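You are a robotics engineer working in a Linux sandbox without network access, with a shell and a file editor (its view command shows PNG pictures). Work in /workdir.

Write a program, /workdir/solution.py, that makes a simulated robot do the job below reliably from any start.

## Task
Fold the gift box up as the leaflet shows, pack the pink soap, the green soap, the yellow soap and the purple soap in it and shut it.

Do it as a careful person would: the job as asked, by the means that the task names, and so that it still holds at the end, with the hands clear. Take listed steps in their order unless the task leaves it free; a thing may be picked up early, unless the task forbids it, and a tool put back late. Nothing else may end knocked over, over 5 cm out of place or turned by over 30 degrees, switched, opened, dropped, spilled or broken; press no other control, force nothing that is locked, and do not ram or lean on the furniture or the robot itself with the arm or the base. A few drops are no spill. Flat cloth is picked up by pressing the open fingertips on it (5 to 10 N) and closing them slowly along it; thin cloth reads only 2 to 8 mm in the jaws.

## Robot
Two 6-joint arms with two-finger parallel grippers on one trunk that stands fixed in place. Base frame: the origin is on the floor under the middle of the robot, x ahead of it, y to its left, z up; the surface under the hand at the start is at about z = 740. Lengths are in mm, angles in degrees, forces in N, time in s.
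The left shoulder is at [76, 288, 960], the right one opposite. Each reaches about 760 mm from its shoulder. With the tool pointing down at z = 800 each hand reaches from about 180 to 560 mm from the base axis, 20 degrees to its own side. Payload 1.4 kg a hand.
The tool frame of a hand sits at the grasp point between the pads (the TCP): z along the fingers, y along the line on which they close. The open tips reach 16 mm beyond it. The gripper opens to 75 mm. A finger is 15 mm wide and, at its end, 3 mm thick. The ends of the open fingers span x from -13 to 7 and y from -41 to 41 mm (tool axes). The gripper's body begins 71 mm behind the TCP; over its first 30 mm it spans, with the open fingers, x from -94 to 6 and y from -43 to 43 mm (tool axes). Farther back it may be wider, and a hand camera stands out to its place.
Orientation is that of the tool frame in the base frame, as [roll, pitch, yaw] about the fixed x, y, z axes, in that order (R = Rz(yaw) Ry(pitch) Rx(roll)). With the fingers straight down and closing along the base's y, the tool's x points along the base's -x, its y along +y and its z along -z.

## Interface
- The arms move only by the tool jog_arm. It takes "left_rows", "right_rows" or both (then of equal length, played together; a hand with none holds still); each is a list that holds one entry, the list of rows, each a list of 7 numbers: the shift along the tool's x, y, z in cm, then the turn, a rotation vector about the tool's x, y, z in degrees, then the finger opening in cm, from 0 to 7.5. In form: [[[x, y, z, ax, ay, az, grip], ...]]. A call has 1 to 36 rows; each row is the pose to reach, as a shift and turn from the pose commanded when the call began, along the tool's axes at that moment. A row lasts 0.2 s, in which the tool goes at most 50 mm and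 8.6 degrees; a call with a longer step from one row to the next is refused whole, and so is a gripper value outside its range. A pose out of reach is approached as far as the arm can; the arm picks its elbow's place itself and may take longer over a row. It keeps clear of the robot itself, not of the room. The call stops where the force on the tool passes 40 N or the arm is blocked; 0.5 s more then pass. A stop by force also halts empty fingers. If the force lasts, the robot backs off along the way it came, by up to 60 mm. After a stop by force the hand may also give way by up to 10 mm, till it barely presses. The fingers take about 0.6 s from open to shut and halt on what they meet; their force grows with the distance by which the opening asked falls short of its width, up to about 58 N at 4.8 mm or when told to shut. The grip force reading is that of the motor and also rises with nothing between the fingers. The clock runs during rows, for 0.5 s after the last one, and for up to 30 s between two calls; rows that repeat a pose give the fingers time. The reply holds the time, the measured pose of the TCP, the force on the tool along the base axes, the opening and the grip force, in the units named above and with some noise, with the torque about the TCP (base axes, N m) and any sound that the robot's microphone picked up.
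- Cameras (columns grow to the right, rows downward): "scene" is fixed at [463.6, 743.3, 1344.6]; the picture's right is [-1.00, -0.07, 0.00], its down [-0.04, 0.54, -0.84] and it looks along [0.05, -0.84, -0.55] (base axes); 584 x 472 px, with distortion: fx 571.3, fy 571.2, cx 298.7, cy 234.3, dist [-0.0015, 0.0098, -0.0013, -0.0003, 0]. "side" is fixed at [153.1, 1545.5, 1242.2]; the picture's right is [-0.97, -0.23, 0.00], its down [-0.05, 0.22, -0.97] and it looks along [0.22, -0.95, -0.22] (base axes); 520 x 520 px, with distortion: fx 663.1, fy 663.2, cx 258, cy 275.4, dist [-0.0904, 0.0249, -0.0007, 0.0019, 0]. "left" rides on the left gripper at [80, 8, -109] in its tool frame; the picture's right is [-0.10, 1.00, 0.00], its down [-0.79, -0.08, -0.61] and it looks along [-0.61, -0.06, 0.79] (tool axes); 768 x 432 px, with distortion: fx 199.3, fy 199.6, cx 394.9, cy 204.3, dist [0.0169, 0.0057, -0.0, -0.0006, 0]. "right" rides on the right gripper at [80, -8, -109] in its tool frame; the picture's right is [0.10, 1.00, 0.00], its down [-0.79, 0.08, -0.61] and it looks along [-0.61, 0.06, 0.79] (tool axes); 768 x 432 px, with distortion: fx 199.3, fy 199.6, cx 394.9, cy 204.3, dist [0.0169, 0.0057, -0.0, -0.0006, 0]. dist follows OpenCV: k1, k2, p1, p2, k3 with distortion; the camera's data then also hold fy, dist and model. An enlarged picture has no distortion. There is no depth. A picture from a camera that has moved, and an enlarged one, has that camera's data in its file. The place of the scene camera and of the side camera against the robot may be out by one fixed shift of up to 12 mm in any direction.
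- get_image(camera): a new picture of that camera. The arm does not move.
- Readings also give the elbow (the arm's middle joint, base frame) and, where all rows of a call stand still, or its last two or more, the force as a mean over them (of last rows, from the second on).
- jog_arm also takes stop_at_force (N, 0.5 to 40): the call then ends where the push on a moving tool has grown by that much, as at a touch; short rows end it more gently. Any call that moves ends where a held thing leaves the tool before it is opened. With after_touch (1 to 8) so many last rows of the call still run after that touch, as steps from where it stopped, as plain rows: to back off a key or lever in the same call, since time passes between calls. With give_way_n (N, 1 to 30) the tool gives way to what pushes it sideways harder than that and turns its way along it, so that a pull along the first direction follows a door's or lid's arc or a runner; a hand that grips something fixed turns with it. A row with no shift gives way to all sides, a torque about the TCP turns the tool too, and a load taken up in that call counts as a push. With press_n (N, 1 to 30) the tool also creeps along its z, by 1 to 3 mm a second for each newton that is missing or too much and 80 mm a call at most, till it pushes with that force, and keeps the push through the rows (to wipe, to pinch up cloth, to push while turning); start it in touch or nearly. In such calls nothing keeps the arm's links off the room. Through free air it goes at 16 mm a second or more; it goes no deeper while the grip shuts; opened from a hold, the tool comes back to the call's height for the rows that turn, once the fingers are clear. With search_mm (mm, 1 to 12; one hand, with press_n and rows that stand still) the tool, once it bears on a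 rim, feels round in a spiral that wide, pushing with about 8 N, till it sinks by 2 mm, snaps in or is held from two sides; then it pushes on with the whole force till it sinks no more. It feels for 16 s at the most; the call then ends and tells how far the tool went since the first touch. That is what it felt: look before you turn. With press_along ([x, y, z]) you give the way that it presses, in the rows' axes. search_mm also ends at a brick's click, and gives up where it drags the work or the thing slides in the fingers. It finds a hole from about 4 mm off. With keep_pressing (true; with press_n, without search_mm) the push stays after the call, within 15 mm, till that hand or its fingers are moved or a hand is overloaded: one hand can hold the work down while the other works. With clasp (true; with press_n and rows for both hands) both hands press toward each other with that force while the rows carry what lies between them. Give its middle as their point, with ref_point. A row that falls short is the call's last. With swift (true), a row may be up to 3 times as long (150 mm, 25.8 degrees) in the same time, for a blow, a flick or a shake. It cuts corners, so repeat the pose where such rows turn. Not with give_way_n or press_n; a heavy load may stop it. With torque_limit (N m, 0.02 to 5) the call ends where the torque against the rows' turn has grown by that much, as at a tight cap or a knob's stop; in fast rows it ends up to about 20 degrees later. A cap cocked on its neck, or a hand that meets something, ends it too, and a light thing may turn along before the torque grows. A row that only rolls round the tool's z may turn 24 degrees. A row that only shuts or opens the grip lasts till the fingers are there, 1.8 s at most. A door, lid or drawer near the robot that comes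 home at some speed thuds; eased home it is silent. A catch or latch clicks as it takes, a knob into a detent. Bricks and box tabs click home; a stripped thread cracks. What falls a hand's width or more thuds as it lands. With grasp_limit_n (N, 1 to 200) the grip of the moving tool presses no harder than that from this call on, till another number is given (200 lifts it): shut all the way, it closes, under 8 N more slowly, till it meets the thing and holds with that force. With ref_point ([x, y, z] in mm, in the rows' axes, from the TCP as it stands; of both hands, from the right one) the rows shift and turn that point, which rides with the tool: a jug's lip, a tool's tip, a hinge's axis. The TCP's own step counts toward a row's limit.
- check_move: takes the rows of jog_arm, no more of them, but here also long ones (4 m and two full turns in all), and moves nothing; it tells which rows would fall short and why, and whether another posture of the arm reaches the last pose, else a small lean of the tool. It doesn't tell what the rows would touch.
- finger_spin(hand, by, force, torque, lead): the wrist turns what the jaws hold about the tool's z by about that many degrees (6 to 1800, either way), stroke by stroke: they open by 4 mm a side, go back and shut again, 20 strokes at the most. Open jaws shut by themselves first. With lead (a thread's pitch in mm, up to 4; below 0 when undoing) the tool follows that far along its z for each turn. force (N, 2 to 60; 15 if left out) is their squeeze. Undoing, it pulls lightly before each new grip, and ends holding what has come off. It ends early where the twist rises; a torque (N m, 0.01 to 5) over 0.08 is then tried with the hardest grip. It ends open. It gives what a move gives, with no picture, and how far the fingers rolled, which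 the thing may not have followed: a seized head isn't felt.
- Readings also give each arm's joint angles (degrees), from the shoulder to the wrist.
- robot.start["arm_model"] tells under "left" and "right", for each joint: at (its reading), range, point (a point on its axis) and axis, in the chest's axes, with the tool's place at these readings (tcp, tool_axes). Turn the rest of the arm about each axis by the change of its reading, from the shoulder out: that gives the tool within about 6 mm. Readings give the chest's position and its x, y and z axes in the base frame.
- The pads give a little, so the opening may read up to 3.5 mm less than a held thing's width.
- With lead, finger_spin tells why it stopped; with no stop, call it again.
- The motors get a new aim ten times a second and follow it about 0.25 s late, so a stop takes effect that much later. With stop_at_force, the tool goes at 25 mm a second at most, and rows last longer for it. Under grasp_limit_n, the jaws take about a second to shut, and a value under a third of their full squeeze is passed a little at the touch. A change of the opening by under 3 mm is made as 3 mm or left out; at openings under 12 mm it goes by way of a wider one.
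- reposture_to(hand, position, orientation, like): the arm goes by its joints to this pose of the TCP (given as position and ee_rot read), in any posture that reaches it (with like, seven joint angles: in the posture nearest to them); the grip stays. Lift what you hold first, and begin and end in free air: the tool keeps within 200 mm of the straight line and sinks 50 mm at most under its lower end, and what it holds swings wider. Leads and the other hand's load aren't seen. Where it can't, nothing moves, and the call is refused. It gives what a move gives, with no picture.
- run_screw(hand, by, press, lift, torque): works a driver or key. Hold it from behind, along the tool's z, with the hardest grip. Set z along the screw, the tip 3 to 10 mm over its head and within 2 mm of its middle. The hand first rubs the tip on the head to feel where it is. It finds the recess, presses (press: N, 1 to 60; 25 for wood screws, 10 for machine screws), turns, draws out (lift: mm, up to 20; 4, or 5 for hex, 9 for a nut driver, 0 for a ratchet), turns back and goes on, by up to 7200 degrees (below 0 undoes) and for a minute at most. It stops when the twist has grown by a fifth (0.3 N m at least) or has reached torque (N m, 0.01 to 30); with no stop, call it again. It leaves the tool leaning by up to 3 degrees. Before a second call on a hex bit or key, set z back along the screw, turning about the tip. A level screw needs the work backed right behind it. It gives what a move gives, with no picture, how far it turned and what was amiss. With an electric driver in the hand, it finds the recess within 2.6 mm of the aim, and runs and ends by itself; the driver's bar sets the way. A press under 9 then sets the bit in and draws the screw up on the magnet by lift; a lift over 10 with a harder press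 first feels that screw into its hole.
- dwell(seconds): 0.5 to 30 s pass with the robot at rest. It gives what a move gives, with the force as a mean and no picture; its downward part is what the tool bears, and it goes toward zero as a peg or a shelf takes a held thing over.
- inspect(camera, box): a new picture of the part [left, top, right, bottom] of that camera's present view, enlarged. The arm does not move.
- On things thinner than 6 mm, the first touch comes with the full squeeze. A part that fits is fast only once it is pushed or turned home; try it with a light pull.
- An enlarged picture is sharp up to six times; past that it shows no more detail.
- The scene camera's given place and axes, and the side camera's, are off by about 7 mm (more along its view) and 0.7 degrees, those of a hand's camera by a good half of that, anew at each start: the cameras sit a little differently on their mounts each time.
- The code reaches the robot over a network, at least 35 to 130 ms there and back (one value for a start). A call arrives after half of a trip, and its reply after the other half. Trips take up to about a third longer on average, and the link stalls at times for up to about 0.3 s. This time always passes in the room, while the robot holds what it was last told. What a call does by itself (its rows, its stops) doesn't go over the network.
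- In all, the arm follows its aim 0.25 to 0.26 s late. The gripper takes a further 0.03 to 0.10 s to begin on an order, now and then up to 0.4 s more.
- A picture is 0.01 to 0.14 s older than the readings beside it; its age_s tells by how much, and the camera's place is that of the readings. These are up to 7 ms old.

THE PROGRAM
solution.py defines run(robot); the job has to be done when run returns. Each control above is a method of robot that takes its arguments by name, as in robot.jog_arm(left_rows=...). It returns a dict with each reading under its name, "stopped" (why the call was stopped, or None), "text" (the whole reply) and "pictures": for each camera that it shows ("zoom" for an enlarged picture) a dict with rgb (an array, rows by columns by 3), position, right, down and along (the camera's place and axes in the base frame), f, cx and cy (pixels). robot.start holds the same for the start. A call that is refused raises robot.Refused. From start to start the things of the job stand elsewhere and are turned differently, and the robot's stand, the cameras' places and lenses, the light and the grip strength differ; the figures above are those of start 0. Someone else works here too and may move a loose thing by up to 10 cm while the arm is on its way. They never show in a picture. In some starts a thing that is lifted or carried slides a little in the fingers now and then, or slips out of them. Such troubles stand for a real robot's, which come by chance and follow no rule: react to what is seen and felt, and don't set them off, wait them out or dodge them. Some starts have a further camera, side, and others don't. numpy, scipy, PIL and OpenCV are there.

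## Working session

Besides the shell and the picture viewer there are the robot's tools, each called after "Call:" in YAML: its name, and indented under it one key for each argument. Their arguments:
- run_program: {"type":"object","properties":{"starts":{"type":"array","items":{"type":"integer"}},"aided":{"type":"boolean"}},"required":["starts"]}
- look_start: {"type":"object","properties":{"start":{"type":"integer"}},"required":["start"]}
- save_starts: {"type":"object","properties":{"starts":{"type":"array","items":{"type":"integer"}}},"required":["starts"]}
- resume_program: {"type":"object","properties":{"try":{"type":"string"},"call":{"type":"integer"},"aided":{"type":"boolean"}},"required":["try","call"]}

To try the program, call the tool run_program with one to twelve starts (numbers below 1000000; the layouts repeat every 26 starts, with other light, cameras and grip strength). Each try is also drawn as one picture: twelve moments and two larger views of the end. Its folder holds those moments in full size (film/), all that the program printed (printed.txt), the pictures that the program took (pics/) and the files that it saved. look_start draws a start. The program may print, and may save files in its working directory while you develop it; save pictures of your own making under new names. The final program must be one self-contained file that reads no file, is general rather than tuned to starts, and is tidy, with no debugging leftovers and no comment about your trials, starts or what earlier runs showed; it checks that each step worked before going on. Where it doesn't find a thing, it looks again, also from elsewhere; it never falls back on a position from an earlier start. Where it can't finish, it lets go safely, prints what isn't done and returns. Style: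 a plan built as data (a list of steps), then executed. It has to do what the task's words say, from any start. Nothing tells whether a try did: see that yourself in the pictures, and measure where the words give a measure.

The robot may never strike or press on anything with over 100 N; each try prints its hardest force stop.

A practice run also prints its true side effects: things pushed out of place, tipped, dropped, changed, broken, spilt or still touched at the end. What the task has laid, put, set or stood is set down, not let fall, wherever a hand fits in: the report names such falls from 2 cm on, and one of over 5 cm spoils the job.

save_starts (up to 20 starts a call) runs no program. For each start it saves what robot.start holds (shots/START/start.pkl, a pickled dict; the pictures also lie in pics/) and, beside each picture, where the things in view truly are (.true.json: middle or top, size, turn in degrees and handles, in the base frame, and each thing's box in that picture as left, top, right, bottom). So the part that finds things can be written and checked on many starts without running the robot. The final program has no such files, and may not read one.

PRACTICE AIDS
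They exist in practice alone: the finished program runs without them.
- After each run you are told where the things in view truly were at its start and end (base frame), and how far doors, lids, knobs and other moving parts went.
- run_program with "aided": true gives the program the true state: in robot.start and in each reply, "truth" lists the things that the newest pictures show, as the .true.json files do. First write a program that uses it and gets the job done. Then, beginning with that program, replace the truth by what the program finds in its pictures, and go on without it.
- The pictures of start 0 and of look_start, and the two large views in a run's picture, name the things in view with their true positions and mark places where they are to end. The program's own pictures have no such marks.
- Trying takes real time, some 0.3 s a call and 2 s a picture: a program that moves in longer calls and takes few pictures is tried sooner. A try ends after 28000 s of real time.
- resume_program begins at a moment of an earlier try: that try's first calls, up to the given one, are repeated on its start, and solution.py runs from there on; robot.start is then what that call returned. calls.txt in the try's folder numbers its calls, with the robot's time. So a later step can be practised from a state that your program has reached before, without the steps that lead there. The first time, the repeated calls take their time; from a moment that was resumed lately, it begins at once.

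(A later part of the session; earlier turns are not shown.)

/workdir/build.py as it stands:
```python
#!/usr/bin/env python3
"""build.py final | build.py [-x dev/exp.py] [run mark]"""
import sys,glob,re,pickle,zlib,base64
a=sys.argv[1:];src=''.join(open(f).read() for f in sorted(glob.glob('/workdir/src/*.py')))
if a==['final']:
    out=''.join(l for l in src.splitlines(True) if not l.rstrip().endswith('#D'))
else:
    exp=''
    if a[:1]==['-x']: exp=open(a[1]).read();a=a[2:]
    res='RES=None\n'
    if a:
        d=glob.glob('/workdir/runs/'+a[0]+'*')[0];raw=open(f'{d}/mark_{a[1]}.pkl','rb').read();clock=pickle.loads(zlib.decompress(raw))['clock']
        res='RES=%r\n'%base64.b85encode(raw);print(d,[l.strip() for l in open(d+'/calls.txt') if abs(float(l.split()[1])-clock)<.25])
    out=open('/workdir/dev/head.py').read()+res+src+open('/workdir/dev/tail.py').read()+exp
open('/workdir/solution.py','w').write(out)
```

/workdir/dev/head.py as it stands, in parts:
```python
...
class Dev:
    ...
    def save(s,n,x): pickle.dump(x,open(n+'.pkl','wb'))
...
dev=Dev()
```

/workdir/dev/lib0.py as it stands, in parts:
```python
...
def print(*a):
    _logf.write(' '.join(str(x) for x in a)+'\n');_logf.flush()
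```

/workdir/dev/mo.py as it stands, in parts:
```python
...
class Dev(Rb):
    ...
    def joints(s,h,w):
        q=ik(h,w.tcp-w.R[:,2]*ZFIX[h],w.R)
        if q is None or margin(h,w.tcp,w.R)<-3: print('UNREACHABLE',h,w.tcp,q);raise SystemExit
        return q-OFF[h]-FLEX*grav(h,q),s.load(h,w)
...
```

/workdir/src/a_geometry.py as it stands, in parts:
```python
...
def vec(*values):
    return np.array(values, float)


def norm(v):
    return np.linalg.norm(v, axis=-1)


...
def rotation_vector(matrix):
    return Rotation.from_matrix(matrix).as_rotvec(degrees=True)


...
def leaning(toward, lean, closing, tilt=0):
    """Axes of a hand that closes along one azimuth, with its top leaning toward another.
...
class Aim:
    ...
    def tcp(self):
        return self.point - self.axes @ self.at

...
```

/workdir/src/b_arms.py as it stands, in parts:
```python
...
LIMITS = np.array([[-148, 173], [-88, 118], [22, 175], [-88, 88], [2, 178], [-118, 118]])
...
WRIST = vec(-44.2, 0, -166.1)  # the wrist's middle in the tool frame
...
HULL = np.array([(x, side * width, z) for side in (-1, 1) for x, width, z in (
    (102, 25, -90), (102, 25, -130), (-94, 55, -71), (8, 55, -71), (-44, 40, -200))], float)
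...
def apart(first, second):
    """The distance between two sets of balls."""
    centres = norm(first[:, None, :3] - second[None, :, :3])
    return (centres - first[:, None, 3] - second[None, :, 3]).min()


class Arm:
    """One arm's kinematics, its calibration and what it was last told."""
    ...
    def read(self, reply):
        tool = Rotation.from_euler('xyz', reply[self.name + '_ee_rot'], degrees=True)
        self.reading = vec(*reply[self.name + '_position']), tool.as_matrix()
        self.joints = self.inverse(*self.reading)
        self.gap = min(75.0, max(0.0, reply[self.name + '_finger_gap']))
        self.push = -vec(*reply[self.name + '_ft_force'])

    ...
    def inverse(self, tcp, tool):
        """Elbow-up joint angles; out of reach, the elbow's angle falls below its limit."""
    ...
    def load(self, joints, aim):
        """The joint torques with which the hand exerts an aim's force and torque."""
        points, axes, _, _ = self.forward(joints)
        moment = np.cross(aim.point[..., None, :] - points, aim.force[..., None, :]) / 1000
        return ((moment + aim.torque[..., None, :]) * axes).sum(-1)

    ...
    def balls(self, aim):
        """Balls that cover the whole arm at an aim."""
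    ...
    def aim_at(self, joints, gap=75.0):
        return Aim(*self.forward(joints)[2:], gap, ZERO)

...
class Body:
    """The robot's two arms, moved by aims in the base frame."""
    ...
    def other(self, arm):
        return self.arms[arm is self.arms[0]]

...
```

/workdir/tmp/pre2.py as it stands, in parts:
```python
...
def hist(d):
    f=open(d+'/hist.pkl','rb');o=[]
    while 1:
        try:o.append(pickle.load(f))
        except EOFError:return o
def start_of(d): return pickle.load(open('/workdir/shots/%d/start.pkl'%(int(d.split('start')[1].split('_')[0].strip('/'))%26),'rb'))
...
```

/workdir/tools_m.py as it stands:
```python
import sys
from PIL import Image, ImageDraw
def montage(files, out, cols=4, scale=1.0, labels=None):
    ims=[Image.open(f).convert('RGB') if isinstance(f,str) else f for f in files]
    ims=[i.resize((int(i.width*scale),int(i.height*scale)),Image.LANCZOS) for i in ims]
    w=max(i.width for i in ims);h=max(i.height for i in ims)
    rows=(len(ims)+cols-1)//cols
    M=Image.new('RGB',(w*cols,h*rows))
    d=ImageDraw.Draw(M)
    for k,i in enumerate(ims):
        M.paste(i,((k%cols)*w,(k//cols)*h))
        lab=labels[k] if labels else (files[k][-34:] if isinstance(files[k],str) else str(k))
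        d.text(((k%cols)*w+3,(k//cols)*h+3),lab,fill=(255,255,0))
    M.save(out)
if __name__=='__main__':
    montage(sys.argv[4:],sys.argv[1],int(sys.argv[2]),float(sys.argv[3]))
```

```bash
cd /workdir && W=200 ./lg 061 9 '^ 564 ==' 12; echo; W=200 ./lg 061 1 '^ 393 ==' 9;  W=200 ./lg 061 1 '^ 704 ==' 6; W=250 ./lg 061 9 '^ 260 ==' 7
```

```text
 564 == fold the left front ear in [451.2 48.4 13.1] real 893
 570 way right [] cost 0.0 rating [12.]
 575 way left [] cost 0.0 rating [12.]
 578 look 125 (654, (0.85), ) [450.8 48.8 13.1] err [ 2.8 -4.2 -0.9] 
 596 swept r lag [-2 3 0] F [-2 -0 -1] g 0.0 s-=68 fe-=142 
 605 nudged r lag [6 0 1] F [4 0 -1] g 0.0 s-=92 fe-=81 tilt 1
 611 UNSURE [128, 129, 130] (633, (0.88), ([1.2])) [451.7 48.8 13.4] fe-=82 err [ 2.7 -4.2 -0.6] 
 622 look 131 (1061, (0.86), ([44.5])) [451.5 48.7 13.4] fe-=82 err [ 2.5 -4.3 -0.6] 
 622 == fold the left front ear in [451.5 48.7 13.4] real 982
 622 way right [] cost 0.0 rating [12.]
 630 way left [] cost 0.0 rating [12.]
 633 look 134 (690, (0.89), ) [451.4 48.9 13.4] err [ 2.4 -4.1 -0.6] 

 393 == fold the left back ear in [396.4 223.5 -40.2] real 658
 404 way right [] cost 0.0 rating [11.6]
 410 way left [] cost 0.0 rating [12.]
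 412 look 98 (711, (0.86), ) [396. 222.2 -40.1] err [-11. -2.8 -0.1] 
 431 swept l lag [-2 -5 -2] F [-1 -2 1] g 0.0 s-=66 be-=140 
 439 nudged l lag [-5 -4 -2] F [3 1 -0] g 0.0 s-=92 be-=80 
 445 UNSURE [101, 102, 103] (647, (0.84), ([1.2])) [397.9 221. -40.9] be-=82 err [-11.1 -2. 0.1] 
 455 look 104 (1177, (0.9), ([37.4])) [398.1 221.5 -41. ] be-=80 err [-10.9 -1.5 0. ] 
 455 == fold the left back ear in [398.1 221.5 -41. ] real 755
 704 == slide to [464. 215. -4.] [404.2 215.2 -43.6] real 1150
 709 TEXT right hand out of reach, approached as far as the arm can: row 2 (row 2: the arm would meet the other arm; short by 30.0 mm and 0.0 degrees)
 709 SETBACK the arm stopped (out of reach)
 714 TEXT right hand out of reach, approached as far as the arm can: row 2 (row 2: the arm would meet the other arm; short by 9.0 mm and 0.0 degrees)
 723 look 149 (1220, (0.89), ) [404. 215.5 -43.6] err [-12. -2.5 -0.6] 
 723 route to [444. 235.5 6.4] holds 1 suits 1.0 of 211 refused 0
 260 == fold the right side up [346. 13.6 -47.4] real 413
 267 way right [True] cost 0.0 rating [10.2]
 271 look 68 (867, (0.91), ) [345.6 13.9 -47.4] err [ 2.6 -2.1 -0.4] 
 278 TEXT stopped in row 4 (right hand): the force on the tool passed its limit at 40 N (the readings are from after the stop); the commanded pose is now the measured one
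 278 SETBACK the arm stopped (stopped in row 4 (right hand): the force on the tool passed its limit at 40 N (the readings are from after the stop); the commanded pose is now the measured one)
 285 look 71 (1157, (0.92), ([173.3])) [345.8 13.8 -47.4] s+=-0 err [ 2.8 -2.2 -0.4] 
 285 == fold the right side up [345.8 13.8 -47.4] real 442
```

```bash
cd /workdir && cat > tmp/sides.py <<'E'
exec(open('/workdir/tmp/pre2.py').read())
for d in sorted(glob.glob(f'/workdir/runs/{sys.argv[1]}_start*')):
    if not glob.glob(d+'/looks.pkl'): continue
    f=open(d+'/looks.pkl','rb');o=[];last=None
    while 1:
        try:l=pickle.load(f)
        except EOFError:break
        if l['loose'] and l['sure']:
            s='%d:'%l['clock']+'/'.join('%.0f(%s)'%(l['after'][1][n],'%.0f'%l['A'][n] if n in l['A'] else '-') for n in sys.argv[2:])
            o.append(s)
    print(d[-7:],' '.join(o[:18]))
E
python3 tmp/sides.py 061 'left side' 'right side'; grep -h " held " runs/061_start{9,1,0}/log.txt | cut -c1-70 | awk 'NR%4==0'; python3 tmp/h.py 061 9 271 279 r s+
```

```text
_start0 165:0(0)/15(14) 186:0(0)/27(28) 208:0(0)/56(57) 228:0(0)/78(78) 267:15(15)/80(78) 290:28(28)/80(78) 312:60(57)/80(78) 330:80(78)/80(78) 373:77(78)/81(-) 449:78(-)/78(78) 501:79(79)/78(78) 555:78(79)/78(78) 616:82(82)/82(82) 677:79(79)/78(78) 753:78(-)/77(-) 801:78(79)/77(78) 862:77(79)/77(77) 935:78(-)/77(-)
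_start1 146:14(15)/0(0) 168:27(28)/0(0) 191:58(58)/0(0) 211:76(76)/0(0) 253:75(76)/14(15) 277:75(76)/27(28) 298:75(76)/58(58) 320:74(76)/80(79) 393:76(76)/77(77) 455:60(61)/76(-) 504:60(61)/76(-) 559:60(61)/76(-) 611:60(61)/76(-) 662:74(75)/76(-) 703:76(75)/80(79) 804:77(77)/79(-) 877:88(88)/89(89)
start11 157:0(0)/0(0) 157:0(0)/0(0) 157:0(0)/0(0) 157:0(0)/0(0) 157:0(0)/0(0) 157:0(0)/0(0)
start16 149:15(15)/0(0) 171:28(28)/0(0) 195:57(58)/0(0) 215:78(78)/0(0) 253:80(78)/14(15) 278:80(77)/27(27) 300:80(77)/58(56) 319:79(77)/79(78) 410:77(78)/76(-) 441:77(78)/76(-) 483:77(78)/76(76) 535:77(78)/79(79) 620:78(78)/78(-) 691:81(81)/80(81) 775:78(78)/79(-) 822:78(78)/78(78) 880:78(78)/77(78) 938:78(78)/77(78)
start22 152:14(15)/0(0) 175:24(24)/0(0) 202:56(57)/0(0) 226:76(77)/0(0) 268:76(77)/15(15) 295:75(77)/25(26) 321:74(77)/57(55) 343:75(77)/81(78) 389:75(77)/79(79) 469:78(-)/79(79) 521:77(78)/79(79) 596:78(78)/79(-) 679:89(88)/88(89) 724:89(-)/89(-) 735:89(-)/89(-) 756:89(-)/89(-) 777:89(-)/89(-) 799:89(-)/89(-)
_start9 168:15(15)/0(0) 193:27(27)/0(0) 217:57(58)/0(0) 237:77(77)/0(0) 284:77(-)/-0(-) 308:77(77)/15(15) 335:77(77)/26(27) 358:77(77)/58(59) 381:77(77)/78(78) 431:76(-)/78(78) 491:78(-)/78(-) 536:77(78)/78(78) 622:62(-)/79(-) 674:62(-)/79(-) 727:62(-)/79(-) 781:62(-)/79(-) 834:62(-)/79(-) 886:62(-)/79(-)
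 233     held l lag [3 -2 -3] F [1 1 -20] g 27.8 s-=136 
 377     held r lag [-4 0 -2] F [-1 -1 -19] g 27.9 s+=137 
 207     held l lag [6 0 -2] F [1 0 -17] g 26.5 s-=135 
 316     held l lag [-4 -1 -1] F [-1 -1 -18] g 27.8 s+=140 
 224     held l lag [-3 -2 -2] F [-2 1 -18] g 28.5 s+=138 
 327     held l lag [2 -0 -2] F [1 2 -20] g 28.9 s-=138 
1166 SETBACK the arm stopped (stopped in row 14 (right hand): the held
271.4 r tip[103 0 14] z[-2 0 -57] lag[1 -0 2] F[-0 -1 -0] g75 | s+=-0 [343.  16. -47.]  
274.0 r tip[103 0 14] z[-2 0 -57] lag[1 0 2] F[-1 1 -1] g75 | s+=-0 [343.  16. -47.]  
275.0 r tip[103 -3 16] z[-2 -1 -57] lag[0 3 0] F[-0 1 1] g75 | s+=-0 [343.  16. -47.]  
276.1 r tip[104 0 17] z[-2 0 -57] lag[-0 -1 0] F[0 1 0] g75 | s+=-0 [343.  16. -47.]  
277.5 r tip[105 2 6] z[-2 1 -57] lag[-1 -3 -5] F[-0 0 -0] g75 | s+=0 [343.  16. -47.]  
278.3 r tip[104 3 3] z[-2 1 -57] lag[0 -0 0] F[-1 -3 -2] g75 | s+=0 [343.  16. -47.]  
```

```bash
cd /workdir && python3 tmp/h.py 061 9 584 612 r s- fe-; python3 tmp/h.py 061 1 420 446 l s- be-; python3 tmp/h.py 061 1 586 601 l s- be- | tail -5;  python3 tmp/h.py 061 1 640 653 l s- be- | tail -5
```

```text
585.5 r tip[-114 -112 63] z[-8 8 -56] lag[1 0 0] F[-1 -0 0] g0 | fe-=-1 s-=78 [448.  53.  14.]  
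587.1 r tip[-114 -112 14] z[-9 8 -56] lag[2 -0 -0] F[4 1 -2] g0 | fe-=-1 s-=78 [448.  53.  14.]  
588.8 r tip[-93 -112 20] z[-9 8 -56] lag[4 1 -1] F[3 0 -0] g0 | fe-=14 [448.  53.  14.]  
591.9 r tip[-65 -28 34] z[-8 8 -56] lag[-3 3 -0] F[-9 -2 2] g0 | fe-=142 s-=68 [448.  53.  14.]  
595.5 r tip[-65 -28 34] z[-8 8 -56] lag[-2 3 0] F[-2 -0 -1] g0 | fe-=142 s-=68 [448.  53.  14.]  
601.8 r tip[-161 -25 7] z[-9 8 -56] lag[2 1 -3] F[0 1 -3] g0 | s-=66 fe-=81 [448.  53.  14.]  
604.9 r tip[-113 -25 33] z[-10 8 -56] lag[6 0 1] F[4 0 -1] g0 | s-=92 fe-=81 [449.  53.  14.] 1 
607.5 r tip[-160 -24 52] z[-8 9 -56] lag[0 -1 -3] F[-3 -1 2] g0 | s-=62 fe-=81 [449.  53.  14.]  
608.8 r tip[-160 -24 51] z[-8 9 -56] lag[0 -1 -2] F[-1 0 1] g0 | s-=62 fe-=81 [449.  53.  14.]  
609.6 r tip[-160 -24 51] z[-8 9 -56] lag[0 -1 -2] F[-1 -0 0] g0 | s-=62 fe-=81 [449.  53.  14.]  
610.9 r tip[-160 -24 51] z[-8 9 -56] lag[0 -1 -3] F[-0 0 1] g0 | s-=62 fe-=81 [449.  53.  14.]  
421.1 l tip[-109 109 65] z[-0 -12 -56] lag[-1 -1 -1] F[-1 -0 1] g0 | be-=-1 s-=76 [407. 225. -40.]  
422.6 l tip[-110 109 15] z[-0 -12 -56] lag[0 -1 -2] F[1 2 -0] g0 | be-=-1 s-=76 [407. 225. -40.]  
424.2 l tip[-88 108 21] z[-0 -12 -56] lag[1 -1 -2] F[1 2 -1] g0 | be-=14 s-=78 [407. 225. -40.]  
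427.2 l tip[-65 30 36] z[0 -10 -56] lag[-2 -6 -2] F[-3 -2 0] g0 | be-=140 s-=66 [407. 225. -40.]  
430.8 l tip[-66 30 36] z[-0 -11 -56] lag[-2 -5 -2] F[-1 -2 1] g0 | be-=140 s-=66 [407. 225. -40.]  
436.8 l tip[-149 26 9] z[0 -11 -56] lag[-0 -1 -1] F[-0 1 -2] g0 | s-=66 be-=80 [407. 225. -40.]  
439.3 l tip[-102 27 36] z[1 -12 -56] lag[-5 -4 -2] F[3 1 -0] g0 | s-=92 be-=80 [409. 223. -41.]  
441.7 l tip[-151 24 55] z[0 -12 -56] lag[-2 -2 -2] F[0 0 1] g0 | s-=61 be-=80 [409. 223. -41.]  
442.9 l tip[-151 24 55] z[0 -12 -56] lag[-2 -1 -2] F[-0 0 0] g0 | s-=61 be-=80 [409. 223. -41.]  
443.6 l tip[-151 24 55] z[0 -12 -56] lag[-2 -1 -2] F[0 -0 -0] g0 | s-=61 be-=80 [409. 223. -41.]  
444.8 l tip[-151 24 55] z[0 -12 -56] lag[-2 -2 -2] F[-0 0 0] g0 | s-=61 be-=80 [409. 223. -41.]  
593.0 l tip[-152 23 10] z[-0 -12 -56] lag[3 2 -2] F[-1 -0 -1] g0 | s-=62 be-=86 [414. 219. -43.]  
595.6 l tip[-102 27 35] z[1 -12 -56] lag[-3 -1 -1] F[4 0 1] g0 | s-=92 be-=86 [415. 218. -43.]  
598.0 l tip[-153 25 57] z[-0 -12 -56] lag[2 1 -4] F[-1 0 1] g0 | s-=61 be-=86 [415. 218. -43.]  
599.1 l tip[-153 25 57] z[-0 -12 -56] lag[2 1 -4] F[-0 1 1] g0 | s-=61 be-=86 [415. 218. -43.]  
599.9 l tip[-153 25 57] z[-0 -12 -56] lag[2 1 -4] F[0 -0 1] g0 | s-=61 be-=86 [415. 218. -43.]  
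647.3 l tip[-103 27 34] z[1 -11 -56] lag[-3 -4 0] F[4 0 -0] g0 | s-=92 be-=86 [416. 217. -44.]  
649.7 l tip[-150 24 54] z[0 -11 -56] lag[-1 -2 -1] F[-0 -1 1] g0 | s-=75 be-=86 [416. 217. -44.]  
650.8 l tip[-150 24 54] z[0 -12 -56] lag[-1 -2 -1] F[-0 0 1] g0 | s-=75 be-=86 [416. 217. -44.]  
651.8 l tip[-150 24 54] z[0 -11 -56] lag[-1 -2 -1] F[0 0 2] g0 | s-=75 be-=86 [416. 217. -44.]  
652.7 l tip[-150 24 54] z[0 -11 -56] lag[-1 -2 -1] F[-0 -0 1] g0 | s-=75 be-=86 [416. 217. -44.]  
```

```bash
cd /workdir && cat > tmp/oor.py <<'E'
exec(open('/workdir/tmp/pre2.py').read())
for d in sorted(glob.glob(f'/workdir/runs/{sys.argv[1]}_start*')):
    H=hist(d);st=start_of(d);arms=[Arm(n,st) for n in('left','right')]
    for k,h in enumerate(H):
        t=h['r']['text']
        if 'out of reach,' not in t: continue
        i=int(t.startswith('right hand') or '\nright hand out' in t or 'right hand out' in t);a=arms[i]
        def ext(tcp,R): P=tcp+HULL@R.T;j=P[:,0].argmin();return 'hull%d %s'%(j,P[j].round())
        for a_,x in zip(arms,h['arms']): a_.joints=x['joints']
        A=[x.aim_at(x.joints) for x in arms];B=[x.balls(y) for x,y in zip(arms,A)]
        pc=H[k-1]['arms'][i]['command'];c=h['arms'][i]['command']
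        print(d[-7:],int(h['r']['clock']),a.name,t[t.index('(row'):].split(')')[0][:70].replace('the arm would meet','').replace('degrees',''),'| prev cmd',ext(*pc),'now',A[i].tcp.round(),ext(A[i].tcp,A[i].axes),'cmd',ext(*c),'apart %.0f'%apart(*B),a.joints.round(),arms[1-i].joints.round() if 'other' in t else '')
E
python3 tmp/oor.py 061 | cut -c1-300
```

```text
_start1 708 right (row 2:  the other arm; short by 30.0 mm and 0.0 deg | prev cmd hull7 [244. 208. 898.] now [314. 129. 854.] hull7 [246. 206. 934.] cmd hull6 [ 237. -465. 1093.] apart -10 [ 62.  52.  57.  57.  91. -29.] [ 15.  50.  69.  51.  67. -73.]
_start1 714 right (row 2:  the other arm; short by 9.0 mm and 0.0 degr | prev cmd hull7 [246. 205. 936.] now [310. 123. 899.] hull7 [240. 200. 978.] cmd hull7 [238. 200. 988.] apart -14 [ 63.  49.  53.  65.  91. -30.] [ 13.  46.  64.  60.  67. -75.]
start22 717 left (row 2:  the robot's body; short by 8.0 mm and 2.0 d | prev cmd hull3 [198. 381. 809.] now [275. 389. 754.] hull3 [216. 394. 822.] cmd hull3 [207. 380. 805.] apart 516 [-13.  15. 149.  14.  88. -98.] 
start22 729 left (row 15:  the robot's body; short by 19.0 mm and 0.0 | prev cmd hull1 [ 238.  469. 1093.] now [221. 360. 773.] hull3 [174. 372. 849.] cmd hull3 [208. 385. 837.] apart 516 [-13.   8. 151.  30.  83. -95.] 
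start22 730 left (row 1:  the robot's body; short by 3.0 mm and 1.0 d | prev cmd hull3 [208. 385. 837.] now [221. 360. 773.] hull3 [174. 372. 849.] cmd hull3 [172. 371. 847.] apart 516 [-13.   8. 151.  30.  83. -95.] 
start22 731 left (row 1:  the robot's body; short by 4.0 mm and 1.0 d | prev cmd hull3 [172. 371. 847.] now [221. 360. 773.] hull3 [174. 372. 849.] cmd hull1 [ 238.  469. 1093.] apart 516 [-13.   8. 151.  30.  83. -95.] 
start22 749 left (row 1:  the robot's body; short by 20.0 mm and 4.0  | prev cmd hull3 [186. 372. 811.] now [263. 381. 756.] hull3 [203. 384. 824.] cmd hull3 [194. 371. 808.] apart 516 [-12.  12. 152.  13.  88. -94.] 
start22 771 left (row 1:  the robot's body; short by 18.0 mm and 4.0  | prev cmd hull3 [181. 368. 812.] now [258. 378. 756.] hull3 [199. 378. 824.] cmd hull3 [191. 365. 806.] apart 515 [-11.  12. 153.  12.  89. -92.] 
start22 792 left (row 2:  the robot's body; short by 23.0 mm and 5.0  | prev cmd hull3 [182. 369. 812.] now [261. 379. 755.] hull3 [202. 379. 823.] cmd hull3 [193. 368. 808.] apart 515 [-10.  13. 152.  12.  89. -92.] 
start22 813 left (row 1:  the robot's body; short by 12.0 mm and 3.0  | prev cmd hull3 [180. 366. 812.] now [259. 377. 757.] hull3 [200. 377. 825.] cmd hull3 [190. 364. 808.] apart 515 [-10.  12. 153.  12.  89. -91.] 
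```

```bash
cd /workdir && python3 - <<'E'
from PIL import Image
a=Image.open('start0/pics/000_scene.png').convert('RGB');b=Image.open('start0/pics/000_side.png').convert('RGB')
W=Image.new('RGB',(a.width+b.width,max(a.height,b.height)));W.paste(a,(0,0));W.paste(b,(a.width,0));W.save('tmp/a.png')
E
```

```text
(no output)
```

View /workdir/tmp/a.png

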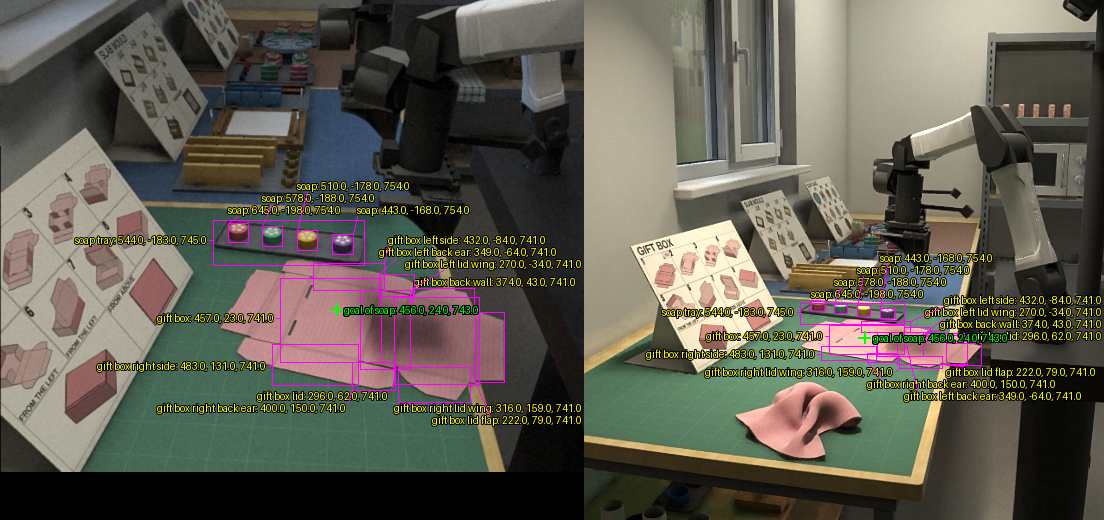

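```bash
cd /workdir && cat > dev/probe.py <<'E'


def run(robot):
    w=Body(robot);rng=np.random.default_rng(1);out=[]
    while len(out)<500:
        a=w.arms[len(out)%5==0];y=-a.side*rng.uniform(20,480);z=rng.uniform(690,860) if rng.random()<.8 else rng.uniform(860,1000)
        R=leaning(rng.uniform(0,360),rng.uniform(0,45),rng.uniform(0,360))
        def m(x): q=a.inverse(vec(x,y,z),R);return np.minimum(q-LIMITS[:,0],LIMITS[:,1]-q).min()
        if min(m(x) for x in(380,320,260,200))<1: continue
        tcp,tool=a.command
        rows=[[*(tool.T@(vec(x,y,z)-tcp)/10).tolist(),*rotation_vector(tool.T@R).tolist(),7.5] for x in(380,100)]
        try: r=robot.check_move(**{a.name+'_rows':[rows]})['text']
        except robot.Refused as e: r='REF %s'%e
        out.append((a.name,y,z,R,r))
    dev.save('probe',out)
E
./build.py -x dev/probe.py
```

```text
(no output)
```

Call:
run_program:
  starts: [22]

```text
start 22: the program ran to its end; ended at 74 s after 500 calls; force stops 0; side effects: none; picture: runs/062_start22/film.png
truly, at the start (base frame, mm): gift box middle [401.0, 130.0, 741.0], turned -90.0 degrees; soap middle [421.0, -88.0, 754.0], turned 79.0 degrees; gift box inside top [403.0, 130.0, 743.0], turned -90.0 degrees; soap middle [488.0, -101.0, 754.0], turned 119.0 degrees; soap middle [554.0, -113.0, 754.0], turned 159.0 degrees; soap middle [621.0, -126.0, 754.0], turned -161.0 degrees; gift box front wall middle [316.0, 130.0, 741.0], turned to -0.0 degrees (shut 90.0, open 0.0); gift box left front ear middle [314.0, 241.0, 741.0], turned to -0.0 degrees (shut 90.0, open 0.0); gift box left side middle [402.0, 241.0, 741.0], turned to -0.0 degrees (shut 90.0, open 0.0); gift box wall top middle [288.0, 130.0, 741.0], turned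 to -0.0 degrees (shut 90.0, open 0.0); gift box inner wall middle [261.0, 130.0, 741.0], turned to -0.0 degrees (shut 90.0, open 0.0); gift box back wall middle [487.0, 130.0, 741.0], turned to -0.0 degrees (shut 90.0, open 0.0); gift box left back ear middle [487.0, 240.0, 741.0], turned to 0.0 degrees (shut 90.0, open 0.0); gift box right front ear middle [314.0, 20.0, 741.0], turned to -0.0 degrees (shut 90.0, open 0.0); gift box right side middle [401.0, 19.0, 741.0], turned to -0.0 degrees (shut 90.0, open 0.0); soap tray middle [521.0, -107.0, 745.0], turned -101.0 degrees
truly, at the end (base frame, mm): gift box middle [401.0, 130.0, 741.0], turned -90.0 degrees; soap middle [421.0, -88.0, 754.0], turned 79.0 degrees; gift box inside top [403.0, 130.0, 743.0], turned -90.0 degrees; soap middle [488.0, -101.0, 754.0], turned 119.0 degrees; soap middle [554.0, -113.0, 754.0], turned 159.0 degrees; soap middle [621.0, -126.0, 754.0], turned -161.0 degrees; gift box front wall middle [316.0, 130.0, 741.0], turned to -0.0 degrees (shut 90.0, open 0.0); gift box left front ear middle [314.0, 241.0, 741.0], turned to -0.0 degrees (shut 90.0, open 0.0); gift box left side middle [402.0, 241.0, 741.0], turned to -0.0 degrees (shut 90.0, open 0.0); gift box wall top middle [288.0, 130.0, 741.0], turned to -0.0 degrees (shut 90.0, open 0.0); gift box inner wall middle [261.0, 130.0, 741.0], turned to -0.0 degrees (shut 90.0, open 0.0); gift box back wall middle [487.0, 130.0, 741.0], turned to -0.0 degrees (shut 90.0, open 0.0); gift box left back ear middle [487.0, 240.0, 741.0], turned to 0.0 degrees (shut 90.0, open 0.0); gift box right front ear middle [314.0, 20.0, 741.0], turned to -0.0 degrees (shut 90.0, open 0.0); gift box right side middle [401.0, 19.0, 741.0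], turned to -0.0 degrees (shut 90.0, open 0.0); soap tray middle [521.0, -107.0, 745.0], turned -101.0 degrees
truly, parts that move: gift box front wall turns from 90 (shut) to 0 (open) degrees: -0 at the start, -0 to -0 on the way, -0 at the end; gift box left front ear turns from 90 (shut) to 0 (open) degrees: -0 at the start, -0 to -0 on the way, -0 at the end; gift box left side turns from 90 (shut) to 0 (open) degrees: -0 at the start, -0 to -0 on the way, -0 at the end; gift box wall top turns from 90 (shut) to 0 (open) degrees: -0 at the start, -0 to -0 on the way, -0 at the end; gift box inner wall turns from 90 (shut) to 0 (open) degrees: -0 at the start, -0 to -0 on the way, -0 at the end; gift box back wall turns from 90 (shut) to 0 (open) degrees: -0 at the start, -0 to -0 on the way, -0 at the end; gift box left back ear turns from 90 (shut) to 0 (open) degrees: 0 at the start, 0 to 0 on the way, 0 at the end; gift box right front ear turns from 90 (shut) to 0 (open) degrees: -0 at the start, -0 to -0 on the way, -0 at the end
```

```bash
cd /workdir && cat > tmp/pb.py <<'E'
exec(open('/workdir/tmp/pre2.py').read())
import re
out=pickle.load(open('/workdir/runs/062_start22/probe.pkl','rb'))
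print(out[0][-1][:400])
st=start_of('start22');arms={n:Arm(n,st) for n in('left','right')}
D=[];other=Counter()
for n,y,z,R,t in out:
    m=re.search(r"row 2: the arm would meet the robot's body; short by ([\d.]+) mm and ([\d.]+)",t)
    if not m or 'row 1:' in t: other[re.sub(r'[\d.]+','',t)[:110]]+=1;continue
    D.append((n,vec(100+float(m[1]),y,z),R))
print(len(D),other.most_common(4))
pickle.dump(D,open('/workdir/tmp/pb.pkl','wb'))
import matplotlib;matplotlib.use('Agg');import matplotlib.pyplot as plt
f,ax=plt.subplots(2,2,figsize=(12,7));ax=ax.ravel()
P=np.array([(p+HULL@R.T)[(HULL@R[0]).argmin()] for n,p,R in D]);W=np.array([p+R@WRIST for n,p,R in D])
ax[0].scatter(abs(P[:,1]),P[:,0],c=P[:,2],s=8);ax[1].scatter(P[:,2],P[:,0],c=abs(P[:,1]),s=8);ax[2].scatter(abs(W[:,1]),W[:,0],c=W[:,2],s=8);ax[3].scatter(W[:,2],W[:,0],c=abs(W[:,1]),s=8)
for a,t in zip(ax,('hull x vs |y|','hull x vs z','wrist x vs |y|','wrist x vs z')): a.set_title(t);a.grid()
plt.tight_layout();plt.savefig('/workdir/tmp/a.png',dpi=80)
E
python3 tmp/pb.py
```

```text
right hand would fall short: row 2 (row 2: the arm would meet the robot's body; short by 43.0 mm and 0.0 degrees; no clear posture reaches the last pose from here)
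459 [('every row is in reach', 28), ('left hand would fall short: row  (row : joint  at its end ( is at the shoulder); short by  mm and  degrees; no', 10), ('left hand would fall short: row ,  (row : the arm would meet the other arm; short by  mm and  degrees; no clea', 2), ('right hand would fall short: row  (row : joint  at its end ( is at the shoulder); short by  mm and  degrees; n', 1)]Traceback (most recent call last):
  File "/workdir/tmp/pb.py", line 13, in <module>
    import matplotlib;matplotlib.use('Agg');import matplotlib.pyplot as plt
    ^^^^^^^^^^^^^^^^^
ModuleNotFoundError: No module named 'matplotlib'
```

```bash
cd /workdir && cat > tmp/pb2.py <<'E'
exec(open('/workdir/tmp/pre2.py').read())
D=pickle.load(open('/workdir/tmp/pb.pkl','rb'))
P=np.array([(p+HULL@R.T)[(HULL@R[0]).argmin()] for n,p,R in D]);W=np.array([p+R@WRIST for n,p,R in D])
im=np.full((600,1000,3),255,np.uint8)
def sc(k,u,v,c,u0,v0,cr,t):
    ox,oy=500*(k%2),300*(k//2)
    for g in range(0,500,50): cv2.line(im,(ox+g,oy),(ox+g,oy+299),(220,220,220));cv2.putText(im,str(u0+g),(ox+g,oy+295),0,.35,(0,0,0))
    for g in range(0,300,50): cv2.line(im,(ox,oy+299-g),(ox+499,oy+299-g),(220,220,220));cv2.putText(im,str(v0+g),(ox,oy+297-g),0,.35,(0,0,0))
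    for a,b,d in zip(u,v,c):
        col=cv2.applyColorMap(np.uint8([[np.clip((d-cr[0])/(cr[1]-cr[0])*255,0,255)]]),cv2.COLORMAP_JET)[0,0,::-1]
        cv2.circle(im,(int(ox+a-u0),int(oy+299-(b-v0))),2,tuple(map(int,col)),-1)
    cv2.putText(im,t,(ox+150,oy+15),0,.5,(0,0,0))
sc(0,abs(P[:,1]),P[:,0],P[:,2],0,0,(720,1050),'hull x vs |y| (z)');sc(1,P[:,2],P[:,0],abs(P[:,1]),680,0,(0,500),'hull x vs z (|y|)')
sc(2,abs(W[:,1]),W[:,0],W[:,2],0,50,(800,1150),'wrist x vs |y| (z)');sc(3,W[:,2],W[:,0],abs(W[:,1]),750,50,(0,500),'wrist x vs z (|y|)')
Image.fromarray(im).save('/workdir/tmp/a.png')
E
python3 tmp/pb2.py
```

```text
(no output)
```

View /workdir/tmp/a.png

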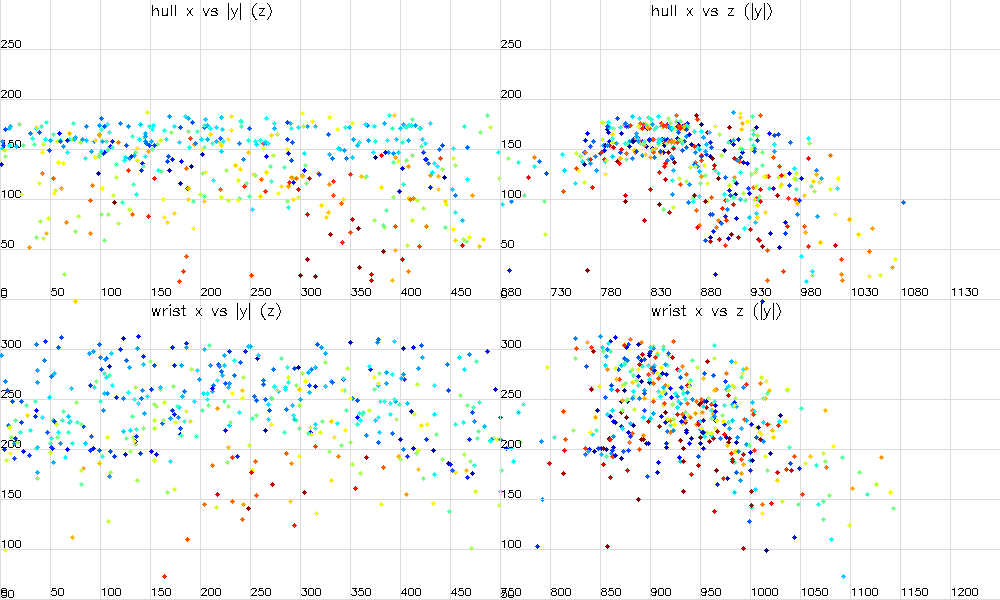

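```bash
cd /workdir && cat > tmp/pb3.py <<'E'
exec(open('/workdir/tmp/pre2.py').read())
D=pickle.load(open('/workdir/tmp/pb.pkl','rb'))
T=np.array([p for n,p,R in D]);R=np.array([R for n,p,R in D])
P=np.array([(p+HULL@r.T)[(HULL@r[0]).argmin()] for n,p,r in D]);d=-R[:,0]
az=np.degrees(np.arctan2(abs(d[:,1]),d[:,0]))
for a in range(0,180,15):
    m=(az>=a)&(az<a+15)&(abs(P[:,1])<400)&(P[:,2]>790)&(P[:,2]<900)
    print(a,' '.join('%.1f:%.0f'%(z,x) for z,x in sorted(zip(d[m,2],P[m,0]))[::2]))
# balls vs box fit
def model(v):
    B=v[4:].reshape(-1,4);B=np.r_[B,B*[1,-1,1,1]];C=T[:,None]+np.einsum('nij,kj->nki',R,B[:,:3])
    q=np.stack([C[...,0]-v[0],abs(C[...,1])-v[1],np.maximum(v[2]-C[...,2],C[...,2]-v[3])],-1)
    return (norm(np.maximum(q,0))+np.minimum(q.max(-1),0)-B[:,3]).min(1)
v0=np.r_[150,400,820,900, 80,0,-109,28, -70,50,-85,25, -15,50,-85,25, -44,10,-166,44, -44,10,-120,40, 0,38,8,8]
s=least_squares(lambda v:np.r_[model(v),(v-v0)*.03],v0,loss='soft_l1');print(s.x[:4],s.x[4:].reshape(-1,4),np.percentile(model(s.x),[0,2,10,50,90,98,100]))
E
python3 tmp/pb3.py
```

```text
0 -0.6:58 -0.4:157 -0.2:159 -0.2:156 -0.2:61 -0.1:159 -0.0:98 0.0:148 0.1:155
15 -0.5:89 -0.3:156 -0.2:153 -0.2:84 -0.1:77 -0.1:85 -0.0:160 0.0:155 0.0:97 0.1:146 0.1:157 0.1:151 0.2:97 0.3:100 0.3:140 0.4:115 0.5:142
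30 -0.4:147 -0.4:146 -0.4:74 -0.2:145 -0.2:146 -0.0:159 -0.0:161 0.0:158 0.0:90 0.1:148 0.1:144 0.1:123 0.2:152 0.2:121 0.3:128
45 -0.5:156 -0.4:157 -0.3:158 -0.1:128 -0.1:136 -0.1:159 -0.0:154 0.0:147 0.2:158 0.2:153 0.3:104
60 -0.4:134 -0.4:132 -0.3:159 -0.2:140 -0.1:135 -0.0:160 0.0:171 0.1:156 0.1:169 0.2:158 0.2:162 0.3:175 0.6:182
75 -0.6:147 -0.1:170 -0.0:170 0.1:172 0.2:174 0.4:184 0.5:181
90 -0.3:143 -0.1:170 -0.1:172 -0.0:172 0.0:172 0.1:170 0.2:166 0.3:177 0.4:173 0.5:183
105 -0.4:146 -0.1:172 -0.1:173 0.0:172 0.1:176 0.2:174 0.6:182
120 -0.4:158 -0.3:169 -0.2:165 -0.1:170 0.1:172 0.3:174
135 -0.3:166 0.1:144
150 -0.0:166
165 -0.1:165
[147.1 419.5 798.4 861.8] [[  98.1  -17.5 -127.2   17.7]
 [ -87.9   59.3  -63.2   23.5]
 [  -5.5   45.5  -54.2   36.4]
 [ -46.5   -0.  -179.8   46.2]
 [ -42.7    6.5 -121.8   43.3]
 [  -1.6   35.4   17.9   27.2]] [-27.6 -13.5  -5.8   0.    8.9  48.   94.3]
```

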